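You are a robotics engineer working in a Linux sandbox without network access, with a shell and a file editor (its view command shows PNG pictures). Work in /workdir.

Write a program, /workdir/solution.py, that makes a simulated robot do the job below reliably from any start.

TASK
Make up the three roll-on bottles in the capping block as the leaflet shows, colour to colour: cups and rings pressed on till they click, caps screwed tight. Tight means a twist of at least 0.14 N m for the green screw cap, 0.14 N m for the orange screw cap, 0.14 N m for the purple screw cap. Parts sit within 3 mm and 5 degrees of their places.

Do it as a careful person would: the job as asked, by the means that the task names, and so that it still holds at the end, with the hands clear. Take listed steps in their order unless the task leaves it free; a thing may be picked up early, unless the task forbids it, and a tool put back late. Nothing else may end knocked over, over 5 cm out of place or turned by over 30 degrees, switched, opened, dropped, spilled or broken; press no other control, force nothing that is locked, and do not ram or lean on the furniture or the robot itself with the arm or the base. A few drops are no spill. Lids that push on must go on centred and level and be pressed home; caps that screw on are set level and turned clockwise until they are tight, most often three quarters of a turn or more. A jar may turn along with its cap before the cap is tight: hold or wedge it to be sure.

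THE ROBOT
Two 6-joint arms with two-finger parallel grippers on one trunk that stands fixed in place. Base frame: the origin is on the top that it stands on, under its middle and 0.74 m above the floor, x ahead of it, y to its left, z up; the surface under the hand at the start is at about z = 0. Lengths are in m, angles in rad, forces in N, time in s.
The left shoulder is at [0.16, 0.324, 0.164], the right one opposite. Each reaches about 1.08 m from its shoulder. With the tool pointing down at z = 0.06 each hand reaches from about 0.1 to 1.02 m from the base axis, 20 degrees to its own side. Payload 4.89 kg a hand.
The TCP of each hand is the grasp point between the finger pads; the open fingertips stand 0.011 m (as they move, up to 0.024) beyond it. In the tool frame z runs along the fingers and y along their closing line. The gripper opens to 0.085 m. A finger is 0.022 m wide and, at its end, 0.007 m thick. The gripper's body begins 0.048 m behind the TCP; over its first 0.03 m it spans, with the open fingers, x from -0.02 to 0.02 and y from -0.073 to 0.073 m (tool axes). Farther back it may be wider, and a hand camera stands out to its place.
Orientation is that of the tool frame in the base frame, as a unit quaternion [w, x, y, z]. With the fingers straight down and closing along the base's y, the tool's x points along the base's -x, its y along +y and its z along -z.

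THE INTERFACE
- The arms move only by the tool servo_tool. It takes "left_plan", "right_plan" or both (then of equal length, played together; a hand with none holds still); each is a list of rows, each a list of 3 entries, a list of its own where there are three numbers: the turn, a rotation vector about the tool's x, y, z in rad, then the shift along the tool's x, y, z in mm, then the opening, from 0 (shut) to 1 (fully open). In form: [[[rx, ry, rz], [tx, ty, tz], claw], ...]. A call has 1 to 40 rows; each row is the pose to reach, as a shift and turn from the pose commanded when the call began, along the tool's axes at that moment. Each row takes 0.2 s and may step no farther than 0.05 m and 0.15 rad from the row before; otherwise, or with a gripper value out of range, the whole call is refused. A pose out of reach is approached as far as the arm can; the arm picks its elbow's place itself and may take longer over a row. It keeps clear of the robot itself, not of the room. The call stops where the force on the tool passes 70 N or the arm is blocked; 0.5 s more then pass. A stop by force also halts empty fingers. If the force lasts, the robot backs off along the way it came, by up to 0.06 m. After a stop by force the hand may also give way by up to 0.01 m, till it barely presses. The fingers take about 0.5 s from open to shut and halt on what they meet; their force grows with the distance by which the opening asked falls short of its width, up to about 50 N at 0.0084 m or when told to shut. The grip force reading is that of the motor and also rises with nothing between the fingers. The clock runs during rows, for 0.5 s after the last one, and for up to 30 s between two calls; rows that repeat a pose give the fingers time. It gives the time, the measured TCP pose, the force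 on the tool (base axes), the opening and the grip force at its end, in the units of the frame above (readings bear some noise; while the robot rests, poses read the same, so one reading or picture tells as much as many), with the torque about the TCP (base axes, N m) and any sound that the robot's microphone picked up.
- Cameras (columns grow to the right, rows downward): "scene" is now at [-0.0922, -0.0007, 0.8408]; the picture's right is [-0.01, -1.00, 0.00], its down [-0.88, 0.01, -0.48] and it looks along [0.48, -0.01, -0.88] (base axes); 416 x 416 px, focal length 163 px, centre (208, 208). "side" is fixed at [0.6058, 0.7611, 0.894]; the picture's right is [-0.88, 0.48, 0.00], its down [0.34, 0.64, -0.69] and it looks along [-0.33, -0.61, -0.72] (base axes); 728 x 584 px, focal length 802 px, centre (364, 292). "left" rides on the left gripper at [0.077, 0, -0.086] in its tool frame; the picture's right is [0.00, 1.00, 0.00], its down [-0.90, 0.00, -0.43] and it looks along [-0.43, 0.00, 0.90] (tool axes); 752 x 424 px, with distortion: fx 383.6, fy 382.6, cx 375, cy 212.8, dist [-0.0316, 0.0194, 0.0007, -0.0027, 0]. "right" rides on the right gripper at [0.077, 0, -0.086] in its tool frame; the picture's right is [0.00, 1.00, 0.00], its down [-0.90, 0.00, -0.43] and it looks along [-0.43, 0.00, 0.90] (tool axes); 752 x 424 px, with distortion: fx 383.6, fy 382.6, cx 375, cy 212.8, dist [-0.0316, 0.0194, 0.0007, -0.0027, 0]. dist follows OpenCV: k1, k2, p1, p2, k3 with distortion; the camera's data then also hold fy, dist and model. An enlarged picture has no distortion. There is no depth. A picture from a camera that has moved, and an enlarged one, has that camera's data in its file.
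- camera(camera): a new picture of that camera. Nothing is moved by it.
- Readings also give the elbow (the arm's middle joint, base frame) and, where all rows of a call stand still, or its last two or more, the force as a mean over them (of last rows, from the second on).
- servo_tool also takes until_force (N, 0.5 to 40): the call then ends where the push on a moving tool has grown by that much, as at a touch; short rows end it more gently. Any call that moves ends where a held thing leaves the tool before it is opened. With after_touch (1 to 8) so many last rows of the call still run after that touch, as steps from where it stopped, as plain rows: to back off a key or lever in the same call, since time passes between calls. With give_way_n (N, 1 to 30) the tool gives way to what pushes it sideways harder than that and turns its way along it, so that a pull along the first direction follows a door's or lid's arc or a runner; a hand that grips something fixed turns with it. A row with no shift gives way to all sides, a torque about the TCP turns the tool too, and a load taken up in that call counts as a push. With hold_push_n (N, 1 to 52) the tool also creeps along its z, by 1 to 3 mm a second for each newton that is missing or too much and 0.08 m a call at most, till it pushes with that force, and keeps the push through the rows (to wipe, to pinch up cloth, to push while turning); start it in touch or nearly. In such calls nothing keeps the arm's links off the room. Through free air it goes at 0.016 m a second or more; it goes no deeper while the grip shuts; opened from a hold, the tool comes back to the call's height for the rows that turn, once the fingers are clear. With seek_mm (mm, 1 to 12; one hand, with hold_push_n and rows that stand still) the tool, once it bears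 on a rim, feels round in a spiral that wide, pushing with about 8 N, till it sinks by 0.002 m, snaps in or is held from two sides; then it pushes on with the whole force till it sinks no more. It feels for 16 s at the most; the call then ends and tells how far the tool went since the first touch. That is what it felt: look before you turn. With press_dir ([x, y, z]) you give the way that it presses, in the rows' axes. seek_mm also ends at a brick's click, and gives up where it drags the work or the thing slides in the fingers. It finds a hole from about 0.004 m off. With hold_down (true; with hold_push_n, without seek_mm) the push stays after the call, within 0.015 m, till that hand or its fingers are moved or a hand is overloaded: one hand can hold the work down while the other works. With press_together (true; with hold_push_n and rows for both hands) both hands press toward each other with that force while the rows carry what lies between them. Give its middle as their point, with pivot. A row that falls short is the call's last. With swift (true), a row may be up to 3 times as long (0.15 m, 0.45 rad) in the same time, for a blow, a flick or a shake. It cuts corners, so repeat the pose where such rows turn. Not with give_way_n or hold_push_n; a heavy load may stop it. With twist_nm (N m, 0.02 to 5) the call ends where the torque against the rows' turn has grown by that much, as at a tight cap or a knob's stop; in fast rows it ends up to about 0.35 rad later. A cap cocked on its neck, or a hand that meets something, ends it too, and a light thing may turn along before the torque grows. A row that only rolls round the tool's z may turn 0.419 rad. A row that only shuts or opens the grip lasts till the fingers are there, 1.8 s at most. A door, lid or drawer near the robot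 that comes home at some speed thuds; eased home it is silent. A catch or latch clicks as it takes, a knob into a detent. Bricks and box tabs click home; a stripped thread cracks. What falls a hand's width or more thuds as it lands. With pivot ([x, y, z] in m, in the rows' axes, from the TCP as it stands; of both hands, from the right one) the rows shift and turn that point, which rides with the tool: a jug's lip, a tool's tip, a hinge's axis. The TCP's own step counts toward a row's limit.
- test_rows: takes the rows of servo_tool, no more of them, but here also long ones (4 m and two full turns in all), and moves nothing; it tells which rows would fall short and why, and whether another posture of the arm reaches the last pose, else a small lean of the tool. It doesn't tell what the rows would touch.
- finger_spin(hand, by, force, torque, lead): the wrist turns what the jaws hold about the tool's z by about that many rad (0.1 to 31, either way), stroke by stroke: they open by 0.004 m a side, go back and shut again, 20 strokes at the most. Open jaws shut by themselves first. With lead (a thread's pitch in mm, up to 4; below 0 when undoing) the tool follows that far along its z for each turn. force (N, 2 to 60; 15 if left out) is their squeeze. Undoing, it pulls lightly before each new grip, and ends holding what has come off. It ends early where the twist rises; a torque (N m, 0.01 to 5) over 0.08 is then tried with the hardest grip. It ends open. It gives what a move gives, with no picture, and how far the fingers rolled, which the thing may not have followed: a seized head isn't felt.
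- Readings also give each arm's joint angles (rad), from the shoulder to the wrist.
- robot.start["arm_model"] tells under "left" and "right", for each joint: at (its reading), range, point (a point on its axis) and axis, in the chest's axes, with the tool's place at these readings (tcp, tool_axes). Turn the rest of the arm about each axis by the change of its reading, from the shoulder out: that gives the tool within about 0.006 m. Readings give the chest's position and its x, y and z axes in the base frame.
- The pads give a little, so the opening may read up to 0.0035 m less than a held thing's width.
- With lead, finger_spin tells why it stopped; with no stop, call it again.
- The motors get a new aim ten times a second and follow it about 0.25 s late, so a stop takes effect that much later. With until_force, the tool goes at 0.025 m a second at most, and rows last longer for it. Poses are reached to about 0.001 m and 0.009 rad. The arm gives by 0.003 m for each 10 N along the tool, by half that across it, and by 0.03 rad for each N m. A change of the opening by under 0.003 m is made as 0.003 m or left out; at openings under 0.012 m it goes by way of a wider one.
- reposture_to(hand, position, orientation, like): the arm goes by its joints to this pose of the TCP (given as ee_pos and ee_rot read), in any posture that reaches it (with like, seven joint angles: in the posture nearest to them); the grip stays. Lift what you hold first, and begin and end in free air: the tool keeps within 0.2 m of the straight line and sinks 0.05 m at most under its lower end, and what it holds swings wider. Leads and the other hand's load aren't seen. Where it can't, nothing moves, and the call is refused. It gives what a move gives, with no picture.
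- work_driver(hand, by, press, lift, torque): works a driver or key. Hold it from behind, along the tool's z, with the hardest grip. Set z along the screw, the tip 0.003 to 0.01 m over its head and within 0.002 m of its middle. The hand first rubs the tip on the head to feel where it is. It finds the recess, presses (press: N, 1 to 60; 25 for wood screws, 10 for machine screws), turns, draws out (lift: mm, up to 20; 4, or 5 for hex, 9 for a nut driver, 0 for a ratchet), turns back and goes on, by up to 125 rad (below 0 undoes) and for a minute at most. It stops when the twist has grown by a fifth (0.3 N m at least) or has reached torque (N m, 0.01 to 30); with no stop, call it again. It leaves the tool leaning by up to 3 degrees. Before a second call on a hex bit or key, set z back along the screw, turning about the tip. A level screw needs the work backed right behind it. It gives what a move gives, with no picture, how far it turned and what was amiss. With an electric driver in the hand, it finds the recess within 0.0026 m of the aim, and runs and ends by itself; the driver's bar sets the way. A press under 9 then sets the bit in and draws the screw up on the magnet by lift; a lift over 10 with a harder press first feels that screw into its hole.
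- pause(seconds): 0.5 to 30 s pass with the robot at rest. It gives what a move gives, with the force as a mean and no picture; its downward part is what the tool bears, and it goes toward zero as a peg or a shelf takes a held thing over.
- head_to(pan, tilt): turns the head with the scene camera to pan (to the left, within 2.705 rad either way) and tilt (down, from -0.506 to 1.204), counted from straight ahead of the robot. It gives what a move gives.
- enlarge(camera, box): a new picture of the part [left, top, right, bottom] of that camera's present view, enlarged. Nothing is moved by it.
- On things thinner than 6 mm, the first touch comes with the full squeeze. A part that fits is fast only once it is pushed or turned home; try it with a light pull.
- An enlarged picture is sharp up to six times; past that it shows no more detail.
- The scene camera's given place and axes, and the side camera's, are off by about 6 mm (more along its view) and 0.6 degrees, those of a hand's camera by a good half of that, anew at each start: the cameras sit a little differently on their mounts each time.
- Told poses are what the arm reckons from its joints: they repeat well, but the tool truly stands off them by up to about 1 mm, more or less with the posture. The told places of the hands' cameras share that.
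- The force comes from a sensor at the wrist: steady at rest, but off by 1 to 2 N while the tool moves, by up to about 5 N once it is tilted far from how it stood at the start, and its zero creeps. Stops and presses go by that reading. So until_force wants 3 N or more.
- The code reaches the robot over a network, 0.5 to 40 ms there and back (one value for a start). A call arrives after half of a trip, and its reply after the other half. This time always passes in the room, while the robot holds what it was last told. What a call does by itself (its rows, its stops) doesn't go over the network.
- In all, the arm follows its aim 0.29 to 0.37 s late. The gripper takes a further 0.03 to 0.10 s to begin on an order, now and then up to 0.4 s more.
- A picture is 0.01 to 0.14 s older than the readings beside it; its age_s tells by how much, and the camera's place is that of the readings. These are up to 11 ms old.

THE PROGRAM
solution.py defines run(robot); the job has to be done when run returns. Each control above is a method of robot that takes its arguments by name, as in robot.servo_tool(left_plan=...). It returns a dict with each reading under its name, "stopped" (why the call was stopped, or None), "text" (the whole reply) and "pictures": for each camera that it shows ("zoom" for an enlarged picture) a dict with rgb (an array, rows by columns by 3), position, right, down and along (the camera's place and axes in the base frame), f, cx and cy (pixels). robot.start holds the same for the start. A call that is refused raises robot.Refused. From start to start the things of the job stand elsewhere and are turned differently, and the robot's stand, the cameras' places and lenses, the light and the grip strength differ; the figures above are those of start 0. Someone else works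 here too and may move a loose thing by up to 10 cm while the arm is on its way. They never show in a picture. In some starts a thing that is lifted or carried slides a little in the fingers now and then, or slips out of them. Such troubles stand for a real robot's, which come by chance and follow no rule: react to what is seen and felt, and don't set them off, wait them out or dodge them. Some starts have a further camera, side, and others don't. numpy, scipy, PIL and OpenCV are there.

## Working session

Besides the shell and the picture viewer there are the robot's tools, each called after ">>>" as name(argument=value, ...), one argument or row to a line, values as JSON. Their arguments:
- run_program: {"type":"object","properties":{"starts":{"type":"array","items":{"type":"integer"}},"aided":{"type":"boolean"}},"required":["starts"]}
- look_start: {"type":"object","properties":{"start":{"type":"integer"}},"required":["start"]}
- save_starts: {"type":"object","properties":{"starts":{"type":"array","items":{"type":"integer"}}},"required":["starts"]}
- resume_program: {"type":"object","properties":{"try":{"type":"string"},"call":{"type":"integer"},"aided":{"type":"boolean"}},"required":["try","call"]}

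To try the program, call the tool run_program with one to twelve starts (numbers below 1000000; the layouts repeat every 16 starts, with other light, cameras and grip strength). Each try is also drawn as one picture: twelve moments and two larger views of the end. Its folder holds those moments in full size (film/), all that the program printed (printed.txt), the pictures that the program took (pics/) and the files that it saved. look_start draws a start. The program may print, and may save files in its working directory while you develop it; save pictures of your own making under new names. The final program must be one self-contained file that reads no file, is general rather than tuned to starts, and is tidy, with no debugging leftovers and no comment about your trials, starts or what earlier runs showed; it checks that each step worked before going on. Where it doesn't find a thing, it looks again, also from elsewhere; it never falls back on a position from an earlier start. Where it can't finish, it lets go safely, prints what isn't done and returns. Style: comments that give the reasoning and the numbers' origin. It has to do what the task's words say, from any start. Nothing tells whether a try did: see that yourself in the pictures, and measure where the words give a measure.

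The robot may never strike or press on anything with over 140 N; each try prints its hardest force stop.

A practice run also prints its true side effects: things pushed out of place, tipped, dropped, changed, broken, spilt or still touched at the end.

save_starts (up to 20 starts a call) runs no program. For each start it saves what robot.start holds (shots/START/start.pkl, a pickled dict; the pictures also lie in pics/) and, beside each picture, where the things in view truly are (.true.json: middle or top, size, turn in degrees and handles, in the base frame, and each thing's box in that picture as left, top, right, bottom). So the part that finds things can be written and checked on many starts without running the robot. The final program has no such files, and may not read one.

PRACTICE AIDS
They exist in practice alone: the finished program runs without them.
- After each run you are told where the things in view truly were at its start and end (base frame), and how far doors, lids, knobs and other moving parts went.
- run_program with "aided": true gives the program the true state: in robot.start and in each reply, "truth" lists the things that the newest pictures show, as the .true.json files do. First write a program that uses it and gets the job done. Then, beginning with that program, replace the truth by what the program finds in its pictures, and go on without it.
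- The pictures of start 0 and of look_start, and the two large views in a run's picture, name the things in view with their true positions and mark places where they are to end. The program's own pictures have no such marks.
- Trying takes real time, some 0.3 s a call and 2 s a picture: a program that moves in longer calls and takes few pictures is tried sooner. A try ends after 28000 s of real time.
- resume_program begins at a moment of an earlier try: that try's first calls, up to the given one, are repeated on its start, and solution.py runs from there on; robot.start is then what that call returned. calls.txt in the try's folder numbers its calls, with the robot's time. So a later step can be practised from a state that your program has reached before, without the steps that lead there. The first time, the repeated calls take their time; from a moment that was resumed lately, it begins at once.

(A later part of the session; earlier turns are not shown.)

```bash
cd /workdir && wc -l dev/p*.py && cat dev/p1_vision.py | sed -n 1,420p
```

```text
   359 dev/p1_old.py
   637 dev/p1_v018.py
   698 dev/p1_vision.py
   149 dev/p2_arm.py
   491 dev/p3_job.py
    82 dev/p9_debug.py
  2416 total
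"""Makes up three roll-on bottles in the capping block: bottles, cups, balls, rings, caps.

Everything is found with the two hand cameras, by fitting the parts' known shapes to the
edges in their pictures.  Lengths are in metres unless a name or comment says millimetres.
"""
from collections import namedtuple
from itertools import product

import cv2
import numpy as np
from scipy.ndimage import gaussian_filter1d
from scipy.optimize import least_squares
from scipy.spatial.transform import Rotation

MM = 1e-3
DEG = np.pi / 180
UP = np.array([0.0, 0.0, 1.0])
DOWN = np.diag([-1.0, 1.0, -1.0])   # tool axes with the fingers down, closing along the base's y
COLOURS = ("green", "orange", "purple")
MAT = 8 * MM                        # the top of the parts' mats; the bench is at z = 0


# ---------------------------------------------------------------- geometry

def turn(vector):
    return Rotation.from_rotvec(vector).as_matrix()


def rotvec(matrix):
    return Rotation.from_matrix(matrix).as_rotvec()


def yaw(angle):
    return turn([0.0, 0.0, angle])


def pitch(angle):
    return turn([0.0, angle, 0.0])


def unit(vectors):
    return vectors / (np.linalg.norm(vectors, axis=-1, keepdims=True) + 1e-12)


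def flat(vector):
    """The length of a vector seen from above."""
    return float(np.hypot(vector[0], vector[1]))


def wrapped(angle):
    return (angle + np.pi) % (2 * np.pi) - np.pi


def lean_of(axis):
    """The smallest turn, as a rotation vector, that takes the vertical into this axis."""
    return unit(np.cross(UP, axis)) * np.arccos(np.clip(axis[2], -1, 1))


class Pose(namedtuple("Pose", "p R")):
    """A frame: its origin and its axes (columns) in the frame that it is given in."""

    def out(self, points):
        return points @ self.R.T + self.p

    def into(self, points):
        return (points - self.p) @ self.R

    def __matmul__(self, other):
        return Pose(self.out(other.p), self.R @ other.R)

    def inverse(self):
        return Pose(-self.p @ self.R, self.R.T)

    def shifted(self, by):
        return Pose(self.p + by, self.R)

    def along(self, by):
        return self.shifted(by * self.R[:, 2])

    def tilt(self):
        return float(np.arccos(np.clip(self.R[2, 2], -1, 1)))

    def heading(self):
        return float(np.arctan2(self.R[1, 0], self.R[0, 0]))


def standing(x, y, z, heading=0.0):
    return Pose(np.array([x, y, z], float), yaw(heading))


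def slack(x=0.0, y=0.0, z=0.0, about_x=0.0, about_y=0.0, about_z=0.0):
    """How far a thing may be from where it is thought to be, given in mm and degrees."""
    return np.array([x * MM, y * MM, z * MM, about_x * DEG, about_y * DEG, about_z * DEG])


def rectangle(half_x, half_y, corner=0.0):
    """Points counter-clockwise round a rectangle with rounded corners, and the piece of line that each stands for."""
    points, pieces = [], []
    x, y = half_x - corner, half_y - corner
    for u, s in product(np.linspace(-0.85, 0.85, 12), (-1, 1)):
        points += [[s * half_x, u * y, 0], [u * x, s * half_y, 0]]
        pieces += [[0, s * y / 6, 0], [-s * x / 6, 0, 0]]
    for a in (np.arange(16) + 0.5) * np.pi / 8 if corner else ():
        c, s = np.cos(a), np.sin(a)
        points.append([np.sign(c) * x + corner * c, np.sign(s) * y + corner * s, 0])
        pieces.append(np.array([-s, c, 0]) * corner * np.pi / 8)
    return np.array(points), np.array(pieces, float)


# ---------------------------------------------------------------- the things' shapes

class Shape:
    """A section swept round the z axis; the origin is the middle of the part's foot.

    The section is a list of (radius, height) in mm, counter-clockwise.  A third entry of 1 makes
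    that ring the bottle's flattened oval: a superellipse, with the radius along y.
    """
    GRID = 10                       # cells per mm of the picture of the section that answers `contains`
    FLATTEN, POWER = 33 / 46, 3.23  # the oval's depth over its width, and its exponent

    def __init__(self, section):
        rows = np.array([tuple(row) + (0.0,) * (3 - len(row)) for row in section], float)
        self.height = rows[:, 1].max() * MM
        outer = rows[:rows[:, 1].argmax() + 1]
        self.ovals = outer[:, 1] * MM, outer[:, 2]
        self._mesh(rows * [MM, MM, 1])
        self.radius = np.hypot(*self.corners[:, :2].T).max()
        cells = np.zeros((int(rows[:, 1].max() + 3) * self.GRID, int(rows[:, 0].max() + 3) * self.GRID), np.uint8)
        cv2.fillPoly(cells, [np.round((rows[:, :2] + [0, 1]) * self.GRID).astype(np.int32)], 1)
        # Shrunk by 0.2 mm, so that a line of sight that grazes a face doesn't count as hidden.
        self.cells = cv2.erode(cells, np.ones((5, 5), np.uint8)) > 0

    def _radius(self, x, y, oval):
        power = 2 + oval * (self.POWER - 2)
        return (np.abs(x / (1 + oval * (self.FLATTEN - 1))) ** power + np.abs(y) ** power) ** (1 / power)

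    def _mesh(self, rows):
        angles = np.arange(64) * np.pi / 32
        x, y = np.cos(angles), np.sin(angles)
        reach = rows[:, :1] / self._radius(x, y, rows[:, 2:])
        v = np.dstack([reach * x, reach * y, np.broadcast_to(rows[:, 1:2], reach.shape)])
        beside, above = np.roll(v, -1, 1), np.roll(v, -1, 0)
        across = np.roll(beside, -1, 0)
        self.faces = np.stack([v, beside, across, above], 2)
        self.areas = np.cross(across - v, above - beside) / 2
        self.normals = unit(self.areas)
        self.corners = v.reshape(-1, 3)
        # Two faces that meet at more than 33 degrees are lit differently enough to show an edge.
        self.creases = (self.normals * np.roll(self.normals, 1, 0)).sum(2) < np.cos(33 * DEG)

    def contains(self, points):
        radius = self._radius(points[..., 0], points[..., 1], np.interp(points[..., 2], *self.ovals))
        i = np.clip(np.round((points[..., 2] / MM + 1) * self.GRID), 0, self.cells.shape[0] - 1)
        j = np.clip(np.round(radius / MM * self.GRID), 0, self.cells.shape[1] - 1)
        return self.cells[i.astype(int), j.astype(int)]

    def lines(self, eye):
        """The outlines and creases that face an eye in the part's frame: the middles of short pieces, and the pieces.

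        Seen from the eye, each piece runs so that the plastic's colour is on its left.
        """
        front = (self.normals * (eye - self.faces.mean(2))).sum(2) > 0
        v, beside, above = self.faces[:, :, 0], self.faces[:, :, 1], self.faces[:, :, 3]
        below = np.roll(front, 1, 0)
        ring = ((front != below) | (self.creases & front)) & (np.linalg.norm(beside - v, axis=2) > 0.1 * MM)
        points, pieces = [(v + beside)[ring] / 2], [np.where(below[..., None], v - beside, beside - v)[ring]]
        side = (front != np.roll(front, 1, 1)) & self.normals.any(2)
        for a, b in zip(np.where(front[..., None], above, v)[side], np.where(front[..., None], v, above)[side]):
            count = max(int(round(np.linalg.norm(b - a) / (1.5 * MM))), 1)
            points.append(a + np.outer((np.arange(count) + 0.5) / count, b - a))
            pieces.append(np.tile((b - a) / count, (count, 1)))
        return np.vstack(points), np.vstack(pieces)

    def patches(self, eye):
        """Points spread over the faces that face an eye, and the area that each stands for."""
        faces, areas = self.faces[:, ::4], self.areas[:, ::4]
        low, high = faces[:, :, :2].mean(2), faces[:, :, 2:].mean(2)
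        points = np.vstack([(low + u * (high - low)).reshape(-1, 3) for u in (0.17, 0.5, 0.83)])
        shown = 4 / 3 * (np.tile(areas.reshape(-1, 3), (3, 1)) * unit(eye - points)).sum(1)
        return points[shown > 0], shown[shown > 0]

    def coloured(self, points):
        return np.ones(len(points), bool)


class Bottle(Shape):
    """Has a white label round its -x side, and looks white inside."""
    HALF, LOW, HIGH = 17.6, 10.2, 54.4      # the label's half width and its edges' heights, mm

    def _wrap(self, points):
        y = points[:, 1]
        x = -23.1 * self.FLATTEN * (1 - np.abs(y / 23.1) ** self.POWER) ** (1 / self.POWER)
        return np.c_[x, y, points[:, 0] + (self.LOW + self.HIGH) / 2] * MM

    def lines(self, eye):
        points, pieces = super().lines(eye)
        edge, along = rectangle((self.HIGH - self.LOW) / 2, self.HALF)
        label = self._wrap(edge)
        return np.vstack([points, label]), np.vstack([pieces, label - self._wrap(edge + along)])

    def coloured(self, points):
        x, y, z = points.T / MM
        label = (x < 0) & (np.abs(y) < self.HALF) & (z > self.LOW) & (z < self.HIGH)
        return ~label & ~((np.hypot(x, y) < 11) & (z > 60))


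class Ball(Shape):
    """Is white, so any colour is outside its outline."""

    def lines(self, eye):
        points, pieces = super().lines(eye)
        return points, -pieces


# Sections measured on enlarged side views and close-ups of the parts.
SHAPES = {
    "bottle": Bottle([(0, 0, 1), (21, 0, 1), (22.2, 1.5, 1), (23, 4, 1), (23, 30, 1), (23, 56, 1), (22, 62.5, 1),
                      (19, 66, 1), (14.15, 66.2), (14.15, 69.5), (14.7, 71), (14.7, 76), (14.15, 77.5), (14.15, 80),
                      (11.45, 80), (11.45, 68.5), (0, 68.5)]),
    "cup": Shape([(8, 0), (10.3, 0), (11, 1), (11, 9), (14.35, 9), (14.35, 14.5), (12.4, 14.5), (12.4, 19.3),
                  (11.8, 19.9), (10.4, 19.9), (10.4, 14.35), (3.85, 9.8), (3.85, 9), (8, 9)]),
    "ball": Ball([(10 * np.sin(a), 10 - 10 * np.cos(a)) for a in np.linspace(0, np.pi, 21)]),
    "ring": Shape([(12.9, 0), (14.65, 0), (14.65, 8.6), (11.5, 11.1), (8.8, 11.1), (12.9, 5.5)]),
    "cap": Shape([(15.3, 0), (18.15, 0), (18.15, 35.2), (17.3, 38.7), (15.9, 40.4), (14.1, 41.7), (7, 43.6), (0, 44),
                  (0, 42), (15.3, 36)]),
}


class Block:
    """The capping block.  Its origin is on the bench under the middle pocket; x points away from the labels."""
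    HALF = np.array([0.058, 0.124])
    PITCH, FLOOR = 78 * MM, 14 * MM         # from pocket to pocket; the height of a pocket's floor
    LABEL = -36 * MM                        # the labels' x; they measure 20 by 60 mm
    radius, height = 0.137, 36 * MM

    def contains(self, points):
        return (np.abs(points[..., :2]) < self.HALF).all(-1) & (points[..., 2] < self.height - 0.5 * MM)

    def label(self, slot):
        return np.array([self.LABEL, slot * self.PITCH, self.height])

    def lines(self, eye):
        label, pocket = rectangle(9.85 * MM, 29.7 * MM), rectangle(17.5 * MM, 24 * MM, 7.4 * MM)
        points = [np.vstack([label[0] + self.label(slot), pocket[0] + self.label(slot) * [0, 1, 1]])
                  for slot in (-1, 0, 1)]
        return np.vstack(points), np.vstack([label[1], pocket[1]] * 3)


BLOCK = Block()


def tip_depth(opening):
    """How far the fingertips stand beyond the TCP: they swing on links 57 mm long."""
    return -0.0325 + np.sqrt(0.05715 ** 2 - (0.5 * opening - 0.0056) ** 2)


class Fingers:
    """The pads and their links, in the tool's frame, as something that hides what lies behind it."""
    radius, height = 0.09, 0.0

    def __init__(self, opening):
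        self.half, self.tip = opening / 2, tip_depth(opening)

    def contains(self, points):
        x, y, back = np.abs(points[..., 0]), np.abs(points[..., 1]) - self.half, self.tip - points[..., 2]
        pad = (x < 0.012) & (y > -0.0006) & (y < 0.0085) & (back > -0.001)
        link = (x < 0.012) & (y > 0) & (y < 0.015) & (back > 0.005)
        knuckle = (x < 0.021) & (y > -0.001) & (y < 0.045) & (back > 0.033)
        return pad | link | knuckle


def hidden(points, eye, solids):
    """Which points an eye can't see for the solids, a list of (shape, pose)."""
    result = np.zeros(len(points), bool)
    ways = unit(eye - points)
    for shape, pose in solids:
        middle, reach = pose.out(UP * shape.height / 2), np.hypot(shape.radius, shape.height / 2)
        along = ((middle - points) * ways).sum(1)
        near = ~result & (np.linalg.norm(points + along[:, None] * ways - middle, axis=1) < reach)
        if near.any():
            steps = np.clip(along[near, None] + np.linspace(-reach, reach, 90), 0.3 * MM, None)
            result[near] = shape.contains(pose.into(points[near, None] + steps[..., None] * ways[near, None])).any(1)
    return result


# ---------------------------------------------------------------- pictures

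def sample(image, pixels):
    grid = pixels.astype(np.float32).reshape(len(pixels), -1, 2)
    values = cv2.remap(image, grid[..., 0], grid[..., 1], cv2.INTER_LINEAR, borderMode=cv2.BORDER_REPLICATE)
    return values.reshape(pixels.shape[:-1] + image.shape[2:])


def white_of(rgb):
    """The colour of the light: that of the brightest pale things in view (bench, block, labels)."""
    pixels = cv2.blur(rgb.astype(np.float32), (3, 3))[::4, ::4].reshape(-1, 3)
    pale = pixels[(pixels.min(1) > 0.55 * pixels.max(1)) & (pixels.max(1) < 250)]
    white = np.median(pale[pale.sum(1) >= np.percentile(pale.sum(1), 80)], 0)
    return white / white.mean()


class View:
    """A picture with its camera.  `mount` is how far the camera truly sits from its told place."""

    def __init__(self, picture, mount, white, fingers):
        self.picture, self.rgb = picture, picture["rgb"].astype(np.float32)
        self.size = np.array(self.rgb.shape[1::-1])
        axes = np.array([picture["right"], picture["down"], picture["along"]]).T
        self.told = Pose(np.array(picture["position"], float), turn(rotvec(axes)))
        self.f = np.array([picture["f"], picture.get("fy", picture["f"])])
        self.centre = np.array([picture["cx"], picture["cy"]]) - 0.5    # told from the first pixel's corner
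        self.dist = np.array(picture.get("dist", np.zeros(5)), float)
        self.remount(mount)
        self.fingers = fingers
        self.balanced = cv2.GaussianBlur(self.rgb, (0, 0), 1.0) / white.astype(np.float32)
        self.tints = {}
        self.vivid = cv2.GaussianBlur(np.max([self.tint(colour) for colour in COLOURS], 0), (0, 0), 1.0)

    def remount(self, mount):
        self.camera = self.told @ Pose(mount[:3], turn(mount[3:6]))
        self.eye = self.camera.p

    def project(self, points):
        q = self.camera.into(points)
        x, y = (np.clip(q[..., k] / np.maximum(q[..., 2], MM), -3, 3) for k in (0, 1))
        k1, k2, p1, p2, k3 = self.dist
        r2 = x * x + y * y
        grow = 1 + np.minimum(r2, 2) * (k1 + np.minimum(r2, 2) * (k2 + np.minimum(r2, 2) * k3))
        bent = [x * grow + 2 * p1 * x * y + p2 * (r2 + 2 * x * x), y * grow + p1 * (r2 + 2 * y * y) + 2 * p2 * x * y]
        return np.stack(bent, -1) * self.f + self.centre

    def on_level(self, pixels, z):
        """Where the pixels' lines of sight meet the level z."""
        plain = cv2.undistortPoints(((pixels - self.centre) / self.f).reshape(-1, 1, 2), np.eye(3), self.dist)[:, 0]
        rays = np.c_[plain, np.ones(len(plain))] @ self.camera.R.T
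        places = self.eye + rays * (z - self.eye[2]) / np.minimum(rays[:, 2:], -0.05)
        return places.reshape(pixels.shape[:-1] + (3,))

    def within(self, pixels, margin=4):
        return ((pixels > margin) & (pixels < self.size - 1 - margin)).all(-1)

    def sees(self, points, solids):
        return self.within(self.project(points)) & ~hidden(points, self.eye, [self.fingers, *solids])

    def scale(self, points):
        """Pixels per metre at these points."""
        return self.f[0] / self.camera.into(points)[..., 2]

    def tint(self, colour):
        """About 1 on plastic of that colour, lit or shaded, and 0 on everything otherwise coloured."""
        if colour not in self.tints:
            r, g, b = np.moveaxis(self.balanced, -1, 0)
            top = self.balanced.max(-1) + 6     # the 6 keeps the grain of black things from counting as colour
            if colour == "white":
                raw = np.minimum(1.2 - 4 * (top - 6 - self.balanced.min(-1)) / top, 2 * top / np.percentile(top, 95))
            elif colour == "green":
                raw = (g - np.maximum(r, b)) / top / 0.4
            elif colour == "purple":
                raw = np.minimum(b - g, 3 * (r - g)) / top / 0.5
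            else:
                raw = np.minimum(r - b, 2 * (r - g)) / top / 0.8
            self.tints[colour] = np.clip((raw - 0.2) / 0.5, 0, 1).astype(np.float32)
        return self.tints[colour]

    def slopes(self, blur):
        """The products of the picture's slopes (xx, xy, yy), summed over the colours."""
        soft = cv2.GaussianBlur(self.rgb, (0, 0), blur)
        x, y = (cv2.Sobel(soft, -1, *order, scale=blur / 8) for order in ((1, 0), (0, 1)))
        return np.dstack([(x * x).sum(2), (x * y).sum(2), (y * y).sum(2)])

    def normals(self, points, pieces):
        """For pieces of line: their pixels, their normals (to the left) and their shares of the whole length."""
        pixels = self.project(points)
        along = self.project(points + pieces) - pixels
        lengths = np.linalg.norm(along, axis=1)
        return pixels, unit(along[:, ::-1] * [1, -1]), lengths / lengths.sum()

    def colour_is_left(self, pixels, normal):
        """False where a line through the pixels has colour on its right only.  Flanks are pale, so a little counts."""
        return 0.15 + 3 * sample(self.vivid, pixels + 2 * normal) > sample(self.vivid, pixels - 2 * normal)

    def edges(self, points, pieces, reach):
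        """For each point of a line: the best edge within `reach` pixels, the line's normal and a weight."""
        pixels, normal, _ = self.normals(points, pieces)
        along = normal[:, ::-1] * [-1, 1]
        steps = np.arange(-int(2 * reach) - 7, int(2 * reach) + 8) / 2
        strip = pixels[:, None] + steps[:, None] * normal[:, None]
        profile = np.mean([sample(self.rgb, strip + k * along[:, None]) for k in np.arange(-2, 3)], 0)
        slope = 2 * np.linalg.norm(gaussian_filter1d(profile, 1.8, axis=1, order=1), axis=2)[:, 5:-5]
        steps = steps[6:-6]
        middle = slope[:, 1:-1]
        score = middle * (middle >= slope[:, :-2]) * (middle > slope[:, 2:]) * np.exp(-0.5 * (steps / reach) ** 2)
        score *= self.colour_is_left(strip[:, 6:-6], normal[:, None])
        rows, best = np.arange(len(score)), score.argmax(1)
        a, b, c = (slope[rows, best + k] for k in range(3))
        found = (score.max(1) > 0) & self.within(pixels)
        offset = np.where(found, steps[best] + 0.25 * (a - c) / np.minimum(a - 2 * b + c, -1e-6), 0)
        # Grain makes slopes of up to 2 levels a pixel; from 6 on an edge is certain.
        return pixels + offset[:, None] * normal, normal, found * np.clip((b - 2) / 4, 0, 1)

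    def lines(self, solids, others):
        """Points and pieces of the solids' lines that are in view, in the base frame."""
        each = [(pose, *shape.lines(pose.into(self.eye))) for shape, pose in solids]
        points = np.vstack([pose.out(points) for pose, points, _ in each])
        pieces = np.vstack([pieces @ pose.R.T for pose, _, pieces in each])
        seen = self.sees(points, [*solids, *others])
        return points[seen], pieces[seen]

    def patches(self, shape, pose, others):
        """Of a part's patches in view: pixels, areas in pixels, which are coloured, and their share of its face."""
        points, areas = shape.patches(pose.into(self.eye))
        placed = pose.out(points)
        outer = ~hidden(placed, self.eye, [(shape, pose)])
        seen = outer & self.sees(placed, others)
        slant = unit(placed[seen] - self.eye) @ self.camera.R[:, 2]
        return (self.project(placed[seen]), areas[seen] * self.scale(placed[seen]) ** 2 / slant,
                shape.coloured(points[seen]), areas[seen].sum() / areas[outer].sum())

    def cover(self, shape, pose, colour, others=()):
        """The share of a part that is in view, and the share of that which has the colour it should have."""
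```

```bash
cd /workdir && sed -n 420,700p dev/p1_vision.py
```

```text
        """The share of a part that is in view, and the share of that which has the colour it should have."""
        pixels, areas, coloured, share = self.patches(shape, pose, others)
        if not len(pixels):
            return 0.0, 0.0
        return share, np.average((sample(self.tint(colour), pixels) > 0.4) == coloured, weights=areas)


# ---------------------------------------------------------------- fitting shapes to pictures

Fit = namedtuple("Fit", "pose agree")


def motion(solids, axes, change):
    """A shift along, and turn about, the given axes through the first solid's middle."""
    shape, pose = solids[0]
    pivot, R = pose.out(UP * shape.height / 2), turn(axes @ change[3:])
    return Pose(pivot + axes @ change[:3] - R @ pivot, R)


def carried(solids, by):
    return [(shape, by @ pose) for shape, pose in solids]


def fit(view, solids, doubt, others=(), axes=np.eye(3), start=np.zeros(6), reach=1.2 * MM):
    """Lays the lines of solids that are fixed to each other on the picture's edges.

    `doubt` is their slack along `axes`.  Gives the first one's pose and the share of the lines that
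    have an edge within a pixel.
    """
    doubt = np.maximum(doubt, 1e-7)
    x, agree = start / doubt, 0.0
    first = max(reach * view.scale(solids[0][1].p), 2.5)
    for pixels in (*np.geomspace(first, 2.0, 3), 2.0):
        now = motion(solids, axes, x * doubt)
        points, pieces = view.lines(carried(solids, now), others)
        if len(points) < 12:
            return Fit(now @ solids[0][1], 0.0)
        edge, normal, weight = view.edges(points, pieces, pixels)
        share, points = view.normals(points, pieces)[2], now.into(points)

        def misses(x):
            return ((view.project(motion(solids, axes, x * doubt).out(points)) - edge) * normal).sum(1)

        miss = misses(x)
        jacobian = np.stack([(misses(x + 0.01 * e) - miss) / 0.01 for e in np.eye(6)], 1)
        step = np.zeros(6)
        for width in np.geomspace(pixels, pixels / 3, 5):
            # Neighbouring points err together, so all of them count as some 25 of 0.3 pixels each.
            w = weight / (1 + ((miss + jacobian @ step) / width) ** 2) ** 2 * 25 * share / 0.3 ** 2
            step = -np.linalg.solve(jacobian.T @ (w[:, None] * jacobian) + np.eye(6), jacobian.T @ (w * miss) + x)
        x = x + step
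        agree = share @ (weight / (1 + ((miss + jacobian @ step) / 1.2) ** 4) - ~view.colour_is_left(edge, normal))
    return Fit(motion(solids, axes, x * doubt) @ solids[0][1], agree)


def find(view, solids, doubt, others=(), axes=np.eye(3)):
    """As `fit`, but also from the best poses of a grid out to twice the slack, as a part has many like edges."""
    best = fit(view, solids, doubt, others, axes)
    points, pieces = view.lines(solids, others)
    if len(points) < 12:
        return best
    some = slice(None, None, 1 + len(points) // 120)
    pixels, normal, share = view.normals(points[some], pieces[some])
    flows = np.array([view.project(motion(solids, axes, 1e-4 * e).out(points[some])) - pixels for e in np.eye(6)]) / 1e-4
    # A step of the grid moves the lines sideways by 0.9 mm; the edges are blurred to meet them.
    scale = view.scale(solids[0][1].p)
    step = 0.9 * MM * scale / np.sqrt((flows * normal).sum(2) ** 2 @ share + 1e-6)
    cells = np.array(list(product(*(range(-n, n + 1) for n in (2 * doubt / step).astype(int)))))
    slopes, (x, y), scores = view.slopes(max(1.0, 0.4 * MM * scale)), normal.T, []
    for some_cells in np.array_split(cells, 1 + len(cells) // 2000):
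        moved = pixels + np.tensordot(some_cells * step, flows, 1)
        xx, xy, yy = np.moveaxis(sample(slopes, moved), -1, 0)
        # Near 1 on an edge that runs along the line, whatever its contrast above the grain's.
        across = (xx * x * x + 2 * xy * x * y + yy * y * y) / (xx + yy + 16)
        scores.append(view.colour_is_left(moved, normal) * across @ share)
    scores = np.concatenate(scores)
    for _ in range(min(3, len(cells) - 1)):
        cell = cells[scores.argmax()]
        scores[np.abs(cells - cell).max(1) <= 1] = 0
        other = fit(view, solids, doubt, others, axes, cell * step)
        best = other if other.agree > best.agree + 0.03 else best
    return best


# ---------------------------------------------------------------- finding things anew

class Thing(namedtuple("Thing", "kind colour pose score")):
    """A part that has been seen."""

    @property
    def solid(self):
        return SHAPES[self.kind], self.pose

    @property
    def middle(self):
        return self.pose.out(UP * SHAPES[self.kind].height / 2)


Blob = namedtuple("Blob", "colour centre area mask known")


def blobs(view, colour, known, bridge=0):
    """The patches of a colour outside the known ones; pieces less than `bridge` pixels apart count as one.

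    They lack the pixel by which blur spreads a colour over the dark mats.
    """
    outer = ((view.tint(colour) > 0.6) & (known == 0)).astype(np.uint8)
    inner = cv2.erode(outer, cv2.getStructuringElement(cv2.MORPH_CROSS, (3, 3)))
    pieces = cv2.dilate(outer, np.ones((bridge, bridge), np.uint8)) if bridge else inner
    numbers = cv2.connectedComponents(pieces)[1] * inner
    masks = [numbers == k for k in np.flatnonzero(np.bincount(numbers.ravel()) > 100) if k]
    return [Blob(colour, np.argwhere(mask).mean(0)[::-1], mask.sum(), mask.astype(np.float32), known) for mask in masks]


def overlap(view, blob, shape, pose, others, reach=0):
    """The share of their joint area that a blob and a part's coloured faces have in common.

    The part may be shifted in the picture by `reach` pixels; gives also that shift, and its area over the blob's.
    """
    pixels, areas, coloured, share = view.patches(shape, pose, others)
    if share < 0.5:
        return 0.0, np.zeros(2), 1.0
    areas = areas * coloured * (sample(blob.known, pixels) == 0)
    area = max(areas.sum(), 1.0)
    shifts = np.array(list(product(np.linspace(-reach, reach, 9), repeat=2)))
    common = sample(blob.mask, pixels + shifts[:, None]) @ areas - 0.01 * np.linalg.norm(shifts, axis=1)
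    return common.max() / (area + blob.area - common.max()), shifts[common.argmax()], area / blob.area


def lay_on(view, blob, kind, R, others, highest):
    """A guess that a blob is such a part, turned by R.  Its size tells how high it rests, up to `highest`."""
    shape = SHAPES[kind]
    middle = R @ UP * shape.height / 2
    lowest = middle[2] - (shape.corners @ R[2]).min()
    centre = view.on_level(blob.centre, lowest + min(highest, BLOCK.height) / 2)
    for reach in (0.4, 0.15, 0.05):
        score, shift, size = overlap(view, blob, shape, Pose(centre - middle, R), others, reach * np.sqrt(blob.area))
        level = view.eye[2] - (view.eye[2] - centre[2]) * np.sqrt(size)
        centre = view.on_level(view.project(centre) + shift, np.clip(level, lowest, lowest + highest))
        if score < 0.25:
            break
    return Thing(kind, blob.colour, Pose(centre - middle, R), score)


def attitudes(kind, tilt):
    """A part's axes at that tilt from upright (in degrees), facing all ways."""
    on_end = tilt % 180 == 0
    headings = range(0, 360, 20) if kind == "bottle" or not on_end else [0]
    rolls = range(0, 360, 90) if kind == "bottle" and not on_end else [0]
    return [yaw(heading * DEG) @ pitch(tilt * DEG) @ yaw(roll * DEG) for heading, roll in product(headings, rolls)]


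def apart(first, second):
    """The angle between two parts' attitudes; a round part's turn about its own axis doesn't count."""
    between = first.pose.inverse() @ second.pose
    return np.linalg.norm(rotvec(between.R)) if first.kind == "bottle" else between.tilt()


def identify(view, blob, kinds, tilts, others, highest=MAT):
    """The part that a blob most likely is: rough guesses by its area, then the likeliest by their lines."""
    guesses = []
    for kind, tilt in product(kinds, tilts):
        turned = [lay_on(view, blob, kind, R, others, highest) for R in attitudes(kind, tilt)]
        # A part's two ends fill much the same area, so the best guess that faces elsewhere is kept too.
        for _ in range(2):
            if turned:
                guesses.append(max(turned, key=lambda thing: thing.score))
                turned = [thing for thing in turned if apart(thing, guesses[-1]) > 50 * DEG]
    least = max(0.4, 0.7 * max(guess.score for guess in guesses))
    things = [Thing(None, blob.colour, None, 0.0)]
    for guess in guesses:
        if guess.score >= least:
            sight = turn(lean_of(unit(view.eye - guess.middle)))
            if guess.pose.tilt() % np.pi < DEG:
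                doubt, axes = slack(3, 3, 5, about_z=7 * (guess.kind == "bottle")), np.eye(3)
            else:
                doubt, axes = slack(1.5, 1.5, 6, 8, 8, 6), sight
            pose, agree = find(view, [guess.solid], doubt, others, axes)
            iou = overlap(view, blob, guess.solid[0], pose, others)[0]
            P, T = view.lines([(guess.solid[0], pose)], others)
            things.append(guess._replace(pose=pose, score=agree * iou))
            LAST.append((things[-1]._asdict() | dict(pose=tuple(pose)), guess.score, guess.pose.tilt(), agree, iou, np.linalg.norm(view.project(P + T) - view.project(P), axis=1).sum() / np.sqrt(4 * np.pi * blob.area)))
    return max(things, key=lambda thing: thing.score)


LAST = []


def spot_balls(view, others):
    """Balls, which may be as pale as the bench: each edge votes for the centres that it could lie round."""
    slopes = view.slopes(1.2)
    strength = slopes[..., 0] + slopes[..., 2]
    rows, columns = np.nonzero(strength > 9)
    xx, xy, yy = slopes[rows, columns].T
    angle = np.arctan2(2 * xy, xx - yy) / 2
    pixels, normal = np.c_[columns, rows].astype(float), np.c_[np.cos(angle), np.sin(angle)]
    level = MAT + 0.011
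    # Away from the picture's middle a ball is drawn out along the radius.
    stretch = np.sqrt(1 + (((pixels - view.centre) / view.f * normal).sum(1)) ** 2)
    radius = 0.01 * view.scale(view.on_level(pixels, level)) * stretch
    votes = np.zeros(strength.shape, np.float32)
    for sign in (-1, 1):
        at = np.round(pixels + sign * radius[:, None] * normal).astype(int)
        inside = view.within(at)
        np.add.at(votes, (at[inside, 1], at[inside, 0]), 1 / np.maximum(radius[inside], 6))
    votes = cv2.GaussianBlur(votes, (0, 0), 2.5) * cv2.blur(view.tint("white"), (15, 15))
    balls = []
    for _ in range(8):
        peak = cv2.minMaxLoc(votes)[3]
        cv2.circle(votes, peak, 15, 0, -1)
        guess = Pose(view.on_level(np.array(peak, float), level) - 0.01 * UP, np.eye(3))
        pose, agree = fit(view, [(SHAPES["ball"], guess)], slack(3, 3, 4), others, reach=2.5 * MM)
        seen, right = view.cover(SHAPES["ball"], pose, "white", others)
        if seen > 0.8:
            balls.append(Thing("ball", "white", pose, agree * right))
    return balls


def spot_labels(view):
    """The middles of the block's labels by their colours: flat patches of about 60 by 20 mm at its top."""
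    labels = {}
    for colour in COLOURS:
        for blob in blobs(view, colour, 0, bridge=5):     # the white lettering all but cuts a label in two
            places = view.on_level(np.argwhere(blob.mask)[:, ::-1], BLOCK.height)
            patch = cv2.convexHull((places[:, :2] / MM).astype(np.float32))
            middle, sides, _ = cv2.minAreaRect(patch)
            square = cv2.contourArea(patch) > 0.88 * sides[0] * sides[1]
            if square and 52 < max(sides) < 63 and 13 < min(sides) < 22:    # a blob lacks its rim
                labels[colour] = np.r_[np.array(middle) * MM, BLOCK.height]
    return labels


def block_from(labels, slots):
    """The block's pose from two or more labels whose slots (-1, 0, 1 along its y) are known, or None."""
    ordered = sorted(labels, key=slots.get)
    if len(ordered) < 2:
        return None
    along = labels[ordered[-1]] - labels[ordered[0]]
    R = yaw(np.arctan2(-along[0], along[1]))
    places = np.array([labels[colour] - R @ BLOCK.label(slots[colour]) for colour in ordered])
    return Pose(places.mean(0), R) if np.ptp(places, axis=0).max() < 8 * MM else None


def calibrate(views, block, slots, others):
    """The camera's true mount and the block's pose, from views of the block at several heights and turns.

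    Gives also the worst view's agreement, which is poor if the block was moved between them.
    """
    doubt = slack(4, 4, 4, 0.4, 0.4, 0.4)   # the makers' figures for a hand camera's mount
    x = np.r_[np.zeros(6), block.p[:2], block.heading()]

    def posed(x):
        for view in views:
            view.remount(x)
        return standing(x[6], x[7], 0.0, x[8])

    def solve(misses, x, width):
        return least_squares(lambda x: np.concatenate([*misses(posed(x)), width * x[:6] / doubt]), x,
                             x_scale=MM, loss="cauchy", f_scale=width).x

    posed(x)
    marks = [(view, BLOCK.label(slots[colour]), view.project(label))
             for view in views for colour, label in spot_labels(view).items()]
    x = solve(lambda pose: [view.project(pose.out(point)) - pixel for view, point, pixel in marks], x, 3.0)
    for reach in (6, 4, 2, 2):
        pose, found = posed(x), []
        for view in views:
            points, pieces = view.lines([(BLOCK, pose)], others)
            if len(points) < 12:
                return x[:6], pose, 0.0
            found.append((view, pose.into(points), *view.edges(points, pieces, reach)))

        def misses(pose):
            return [((view.project(pose.out(points)) - edge) * normal).sum(1) * (weight > 0.3)
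                    for view, points, edge, normal, weight in found]

        x = solve(misses, x, 0.3)
    agree = min(np.mean((np.abs(miss) < 1.5) * seen[-1]) for miss, seen in zip(misses(posed(x)), found))
    return x[:6], posed(x), agree
```

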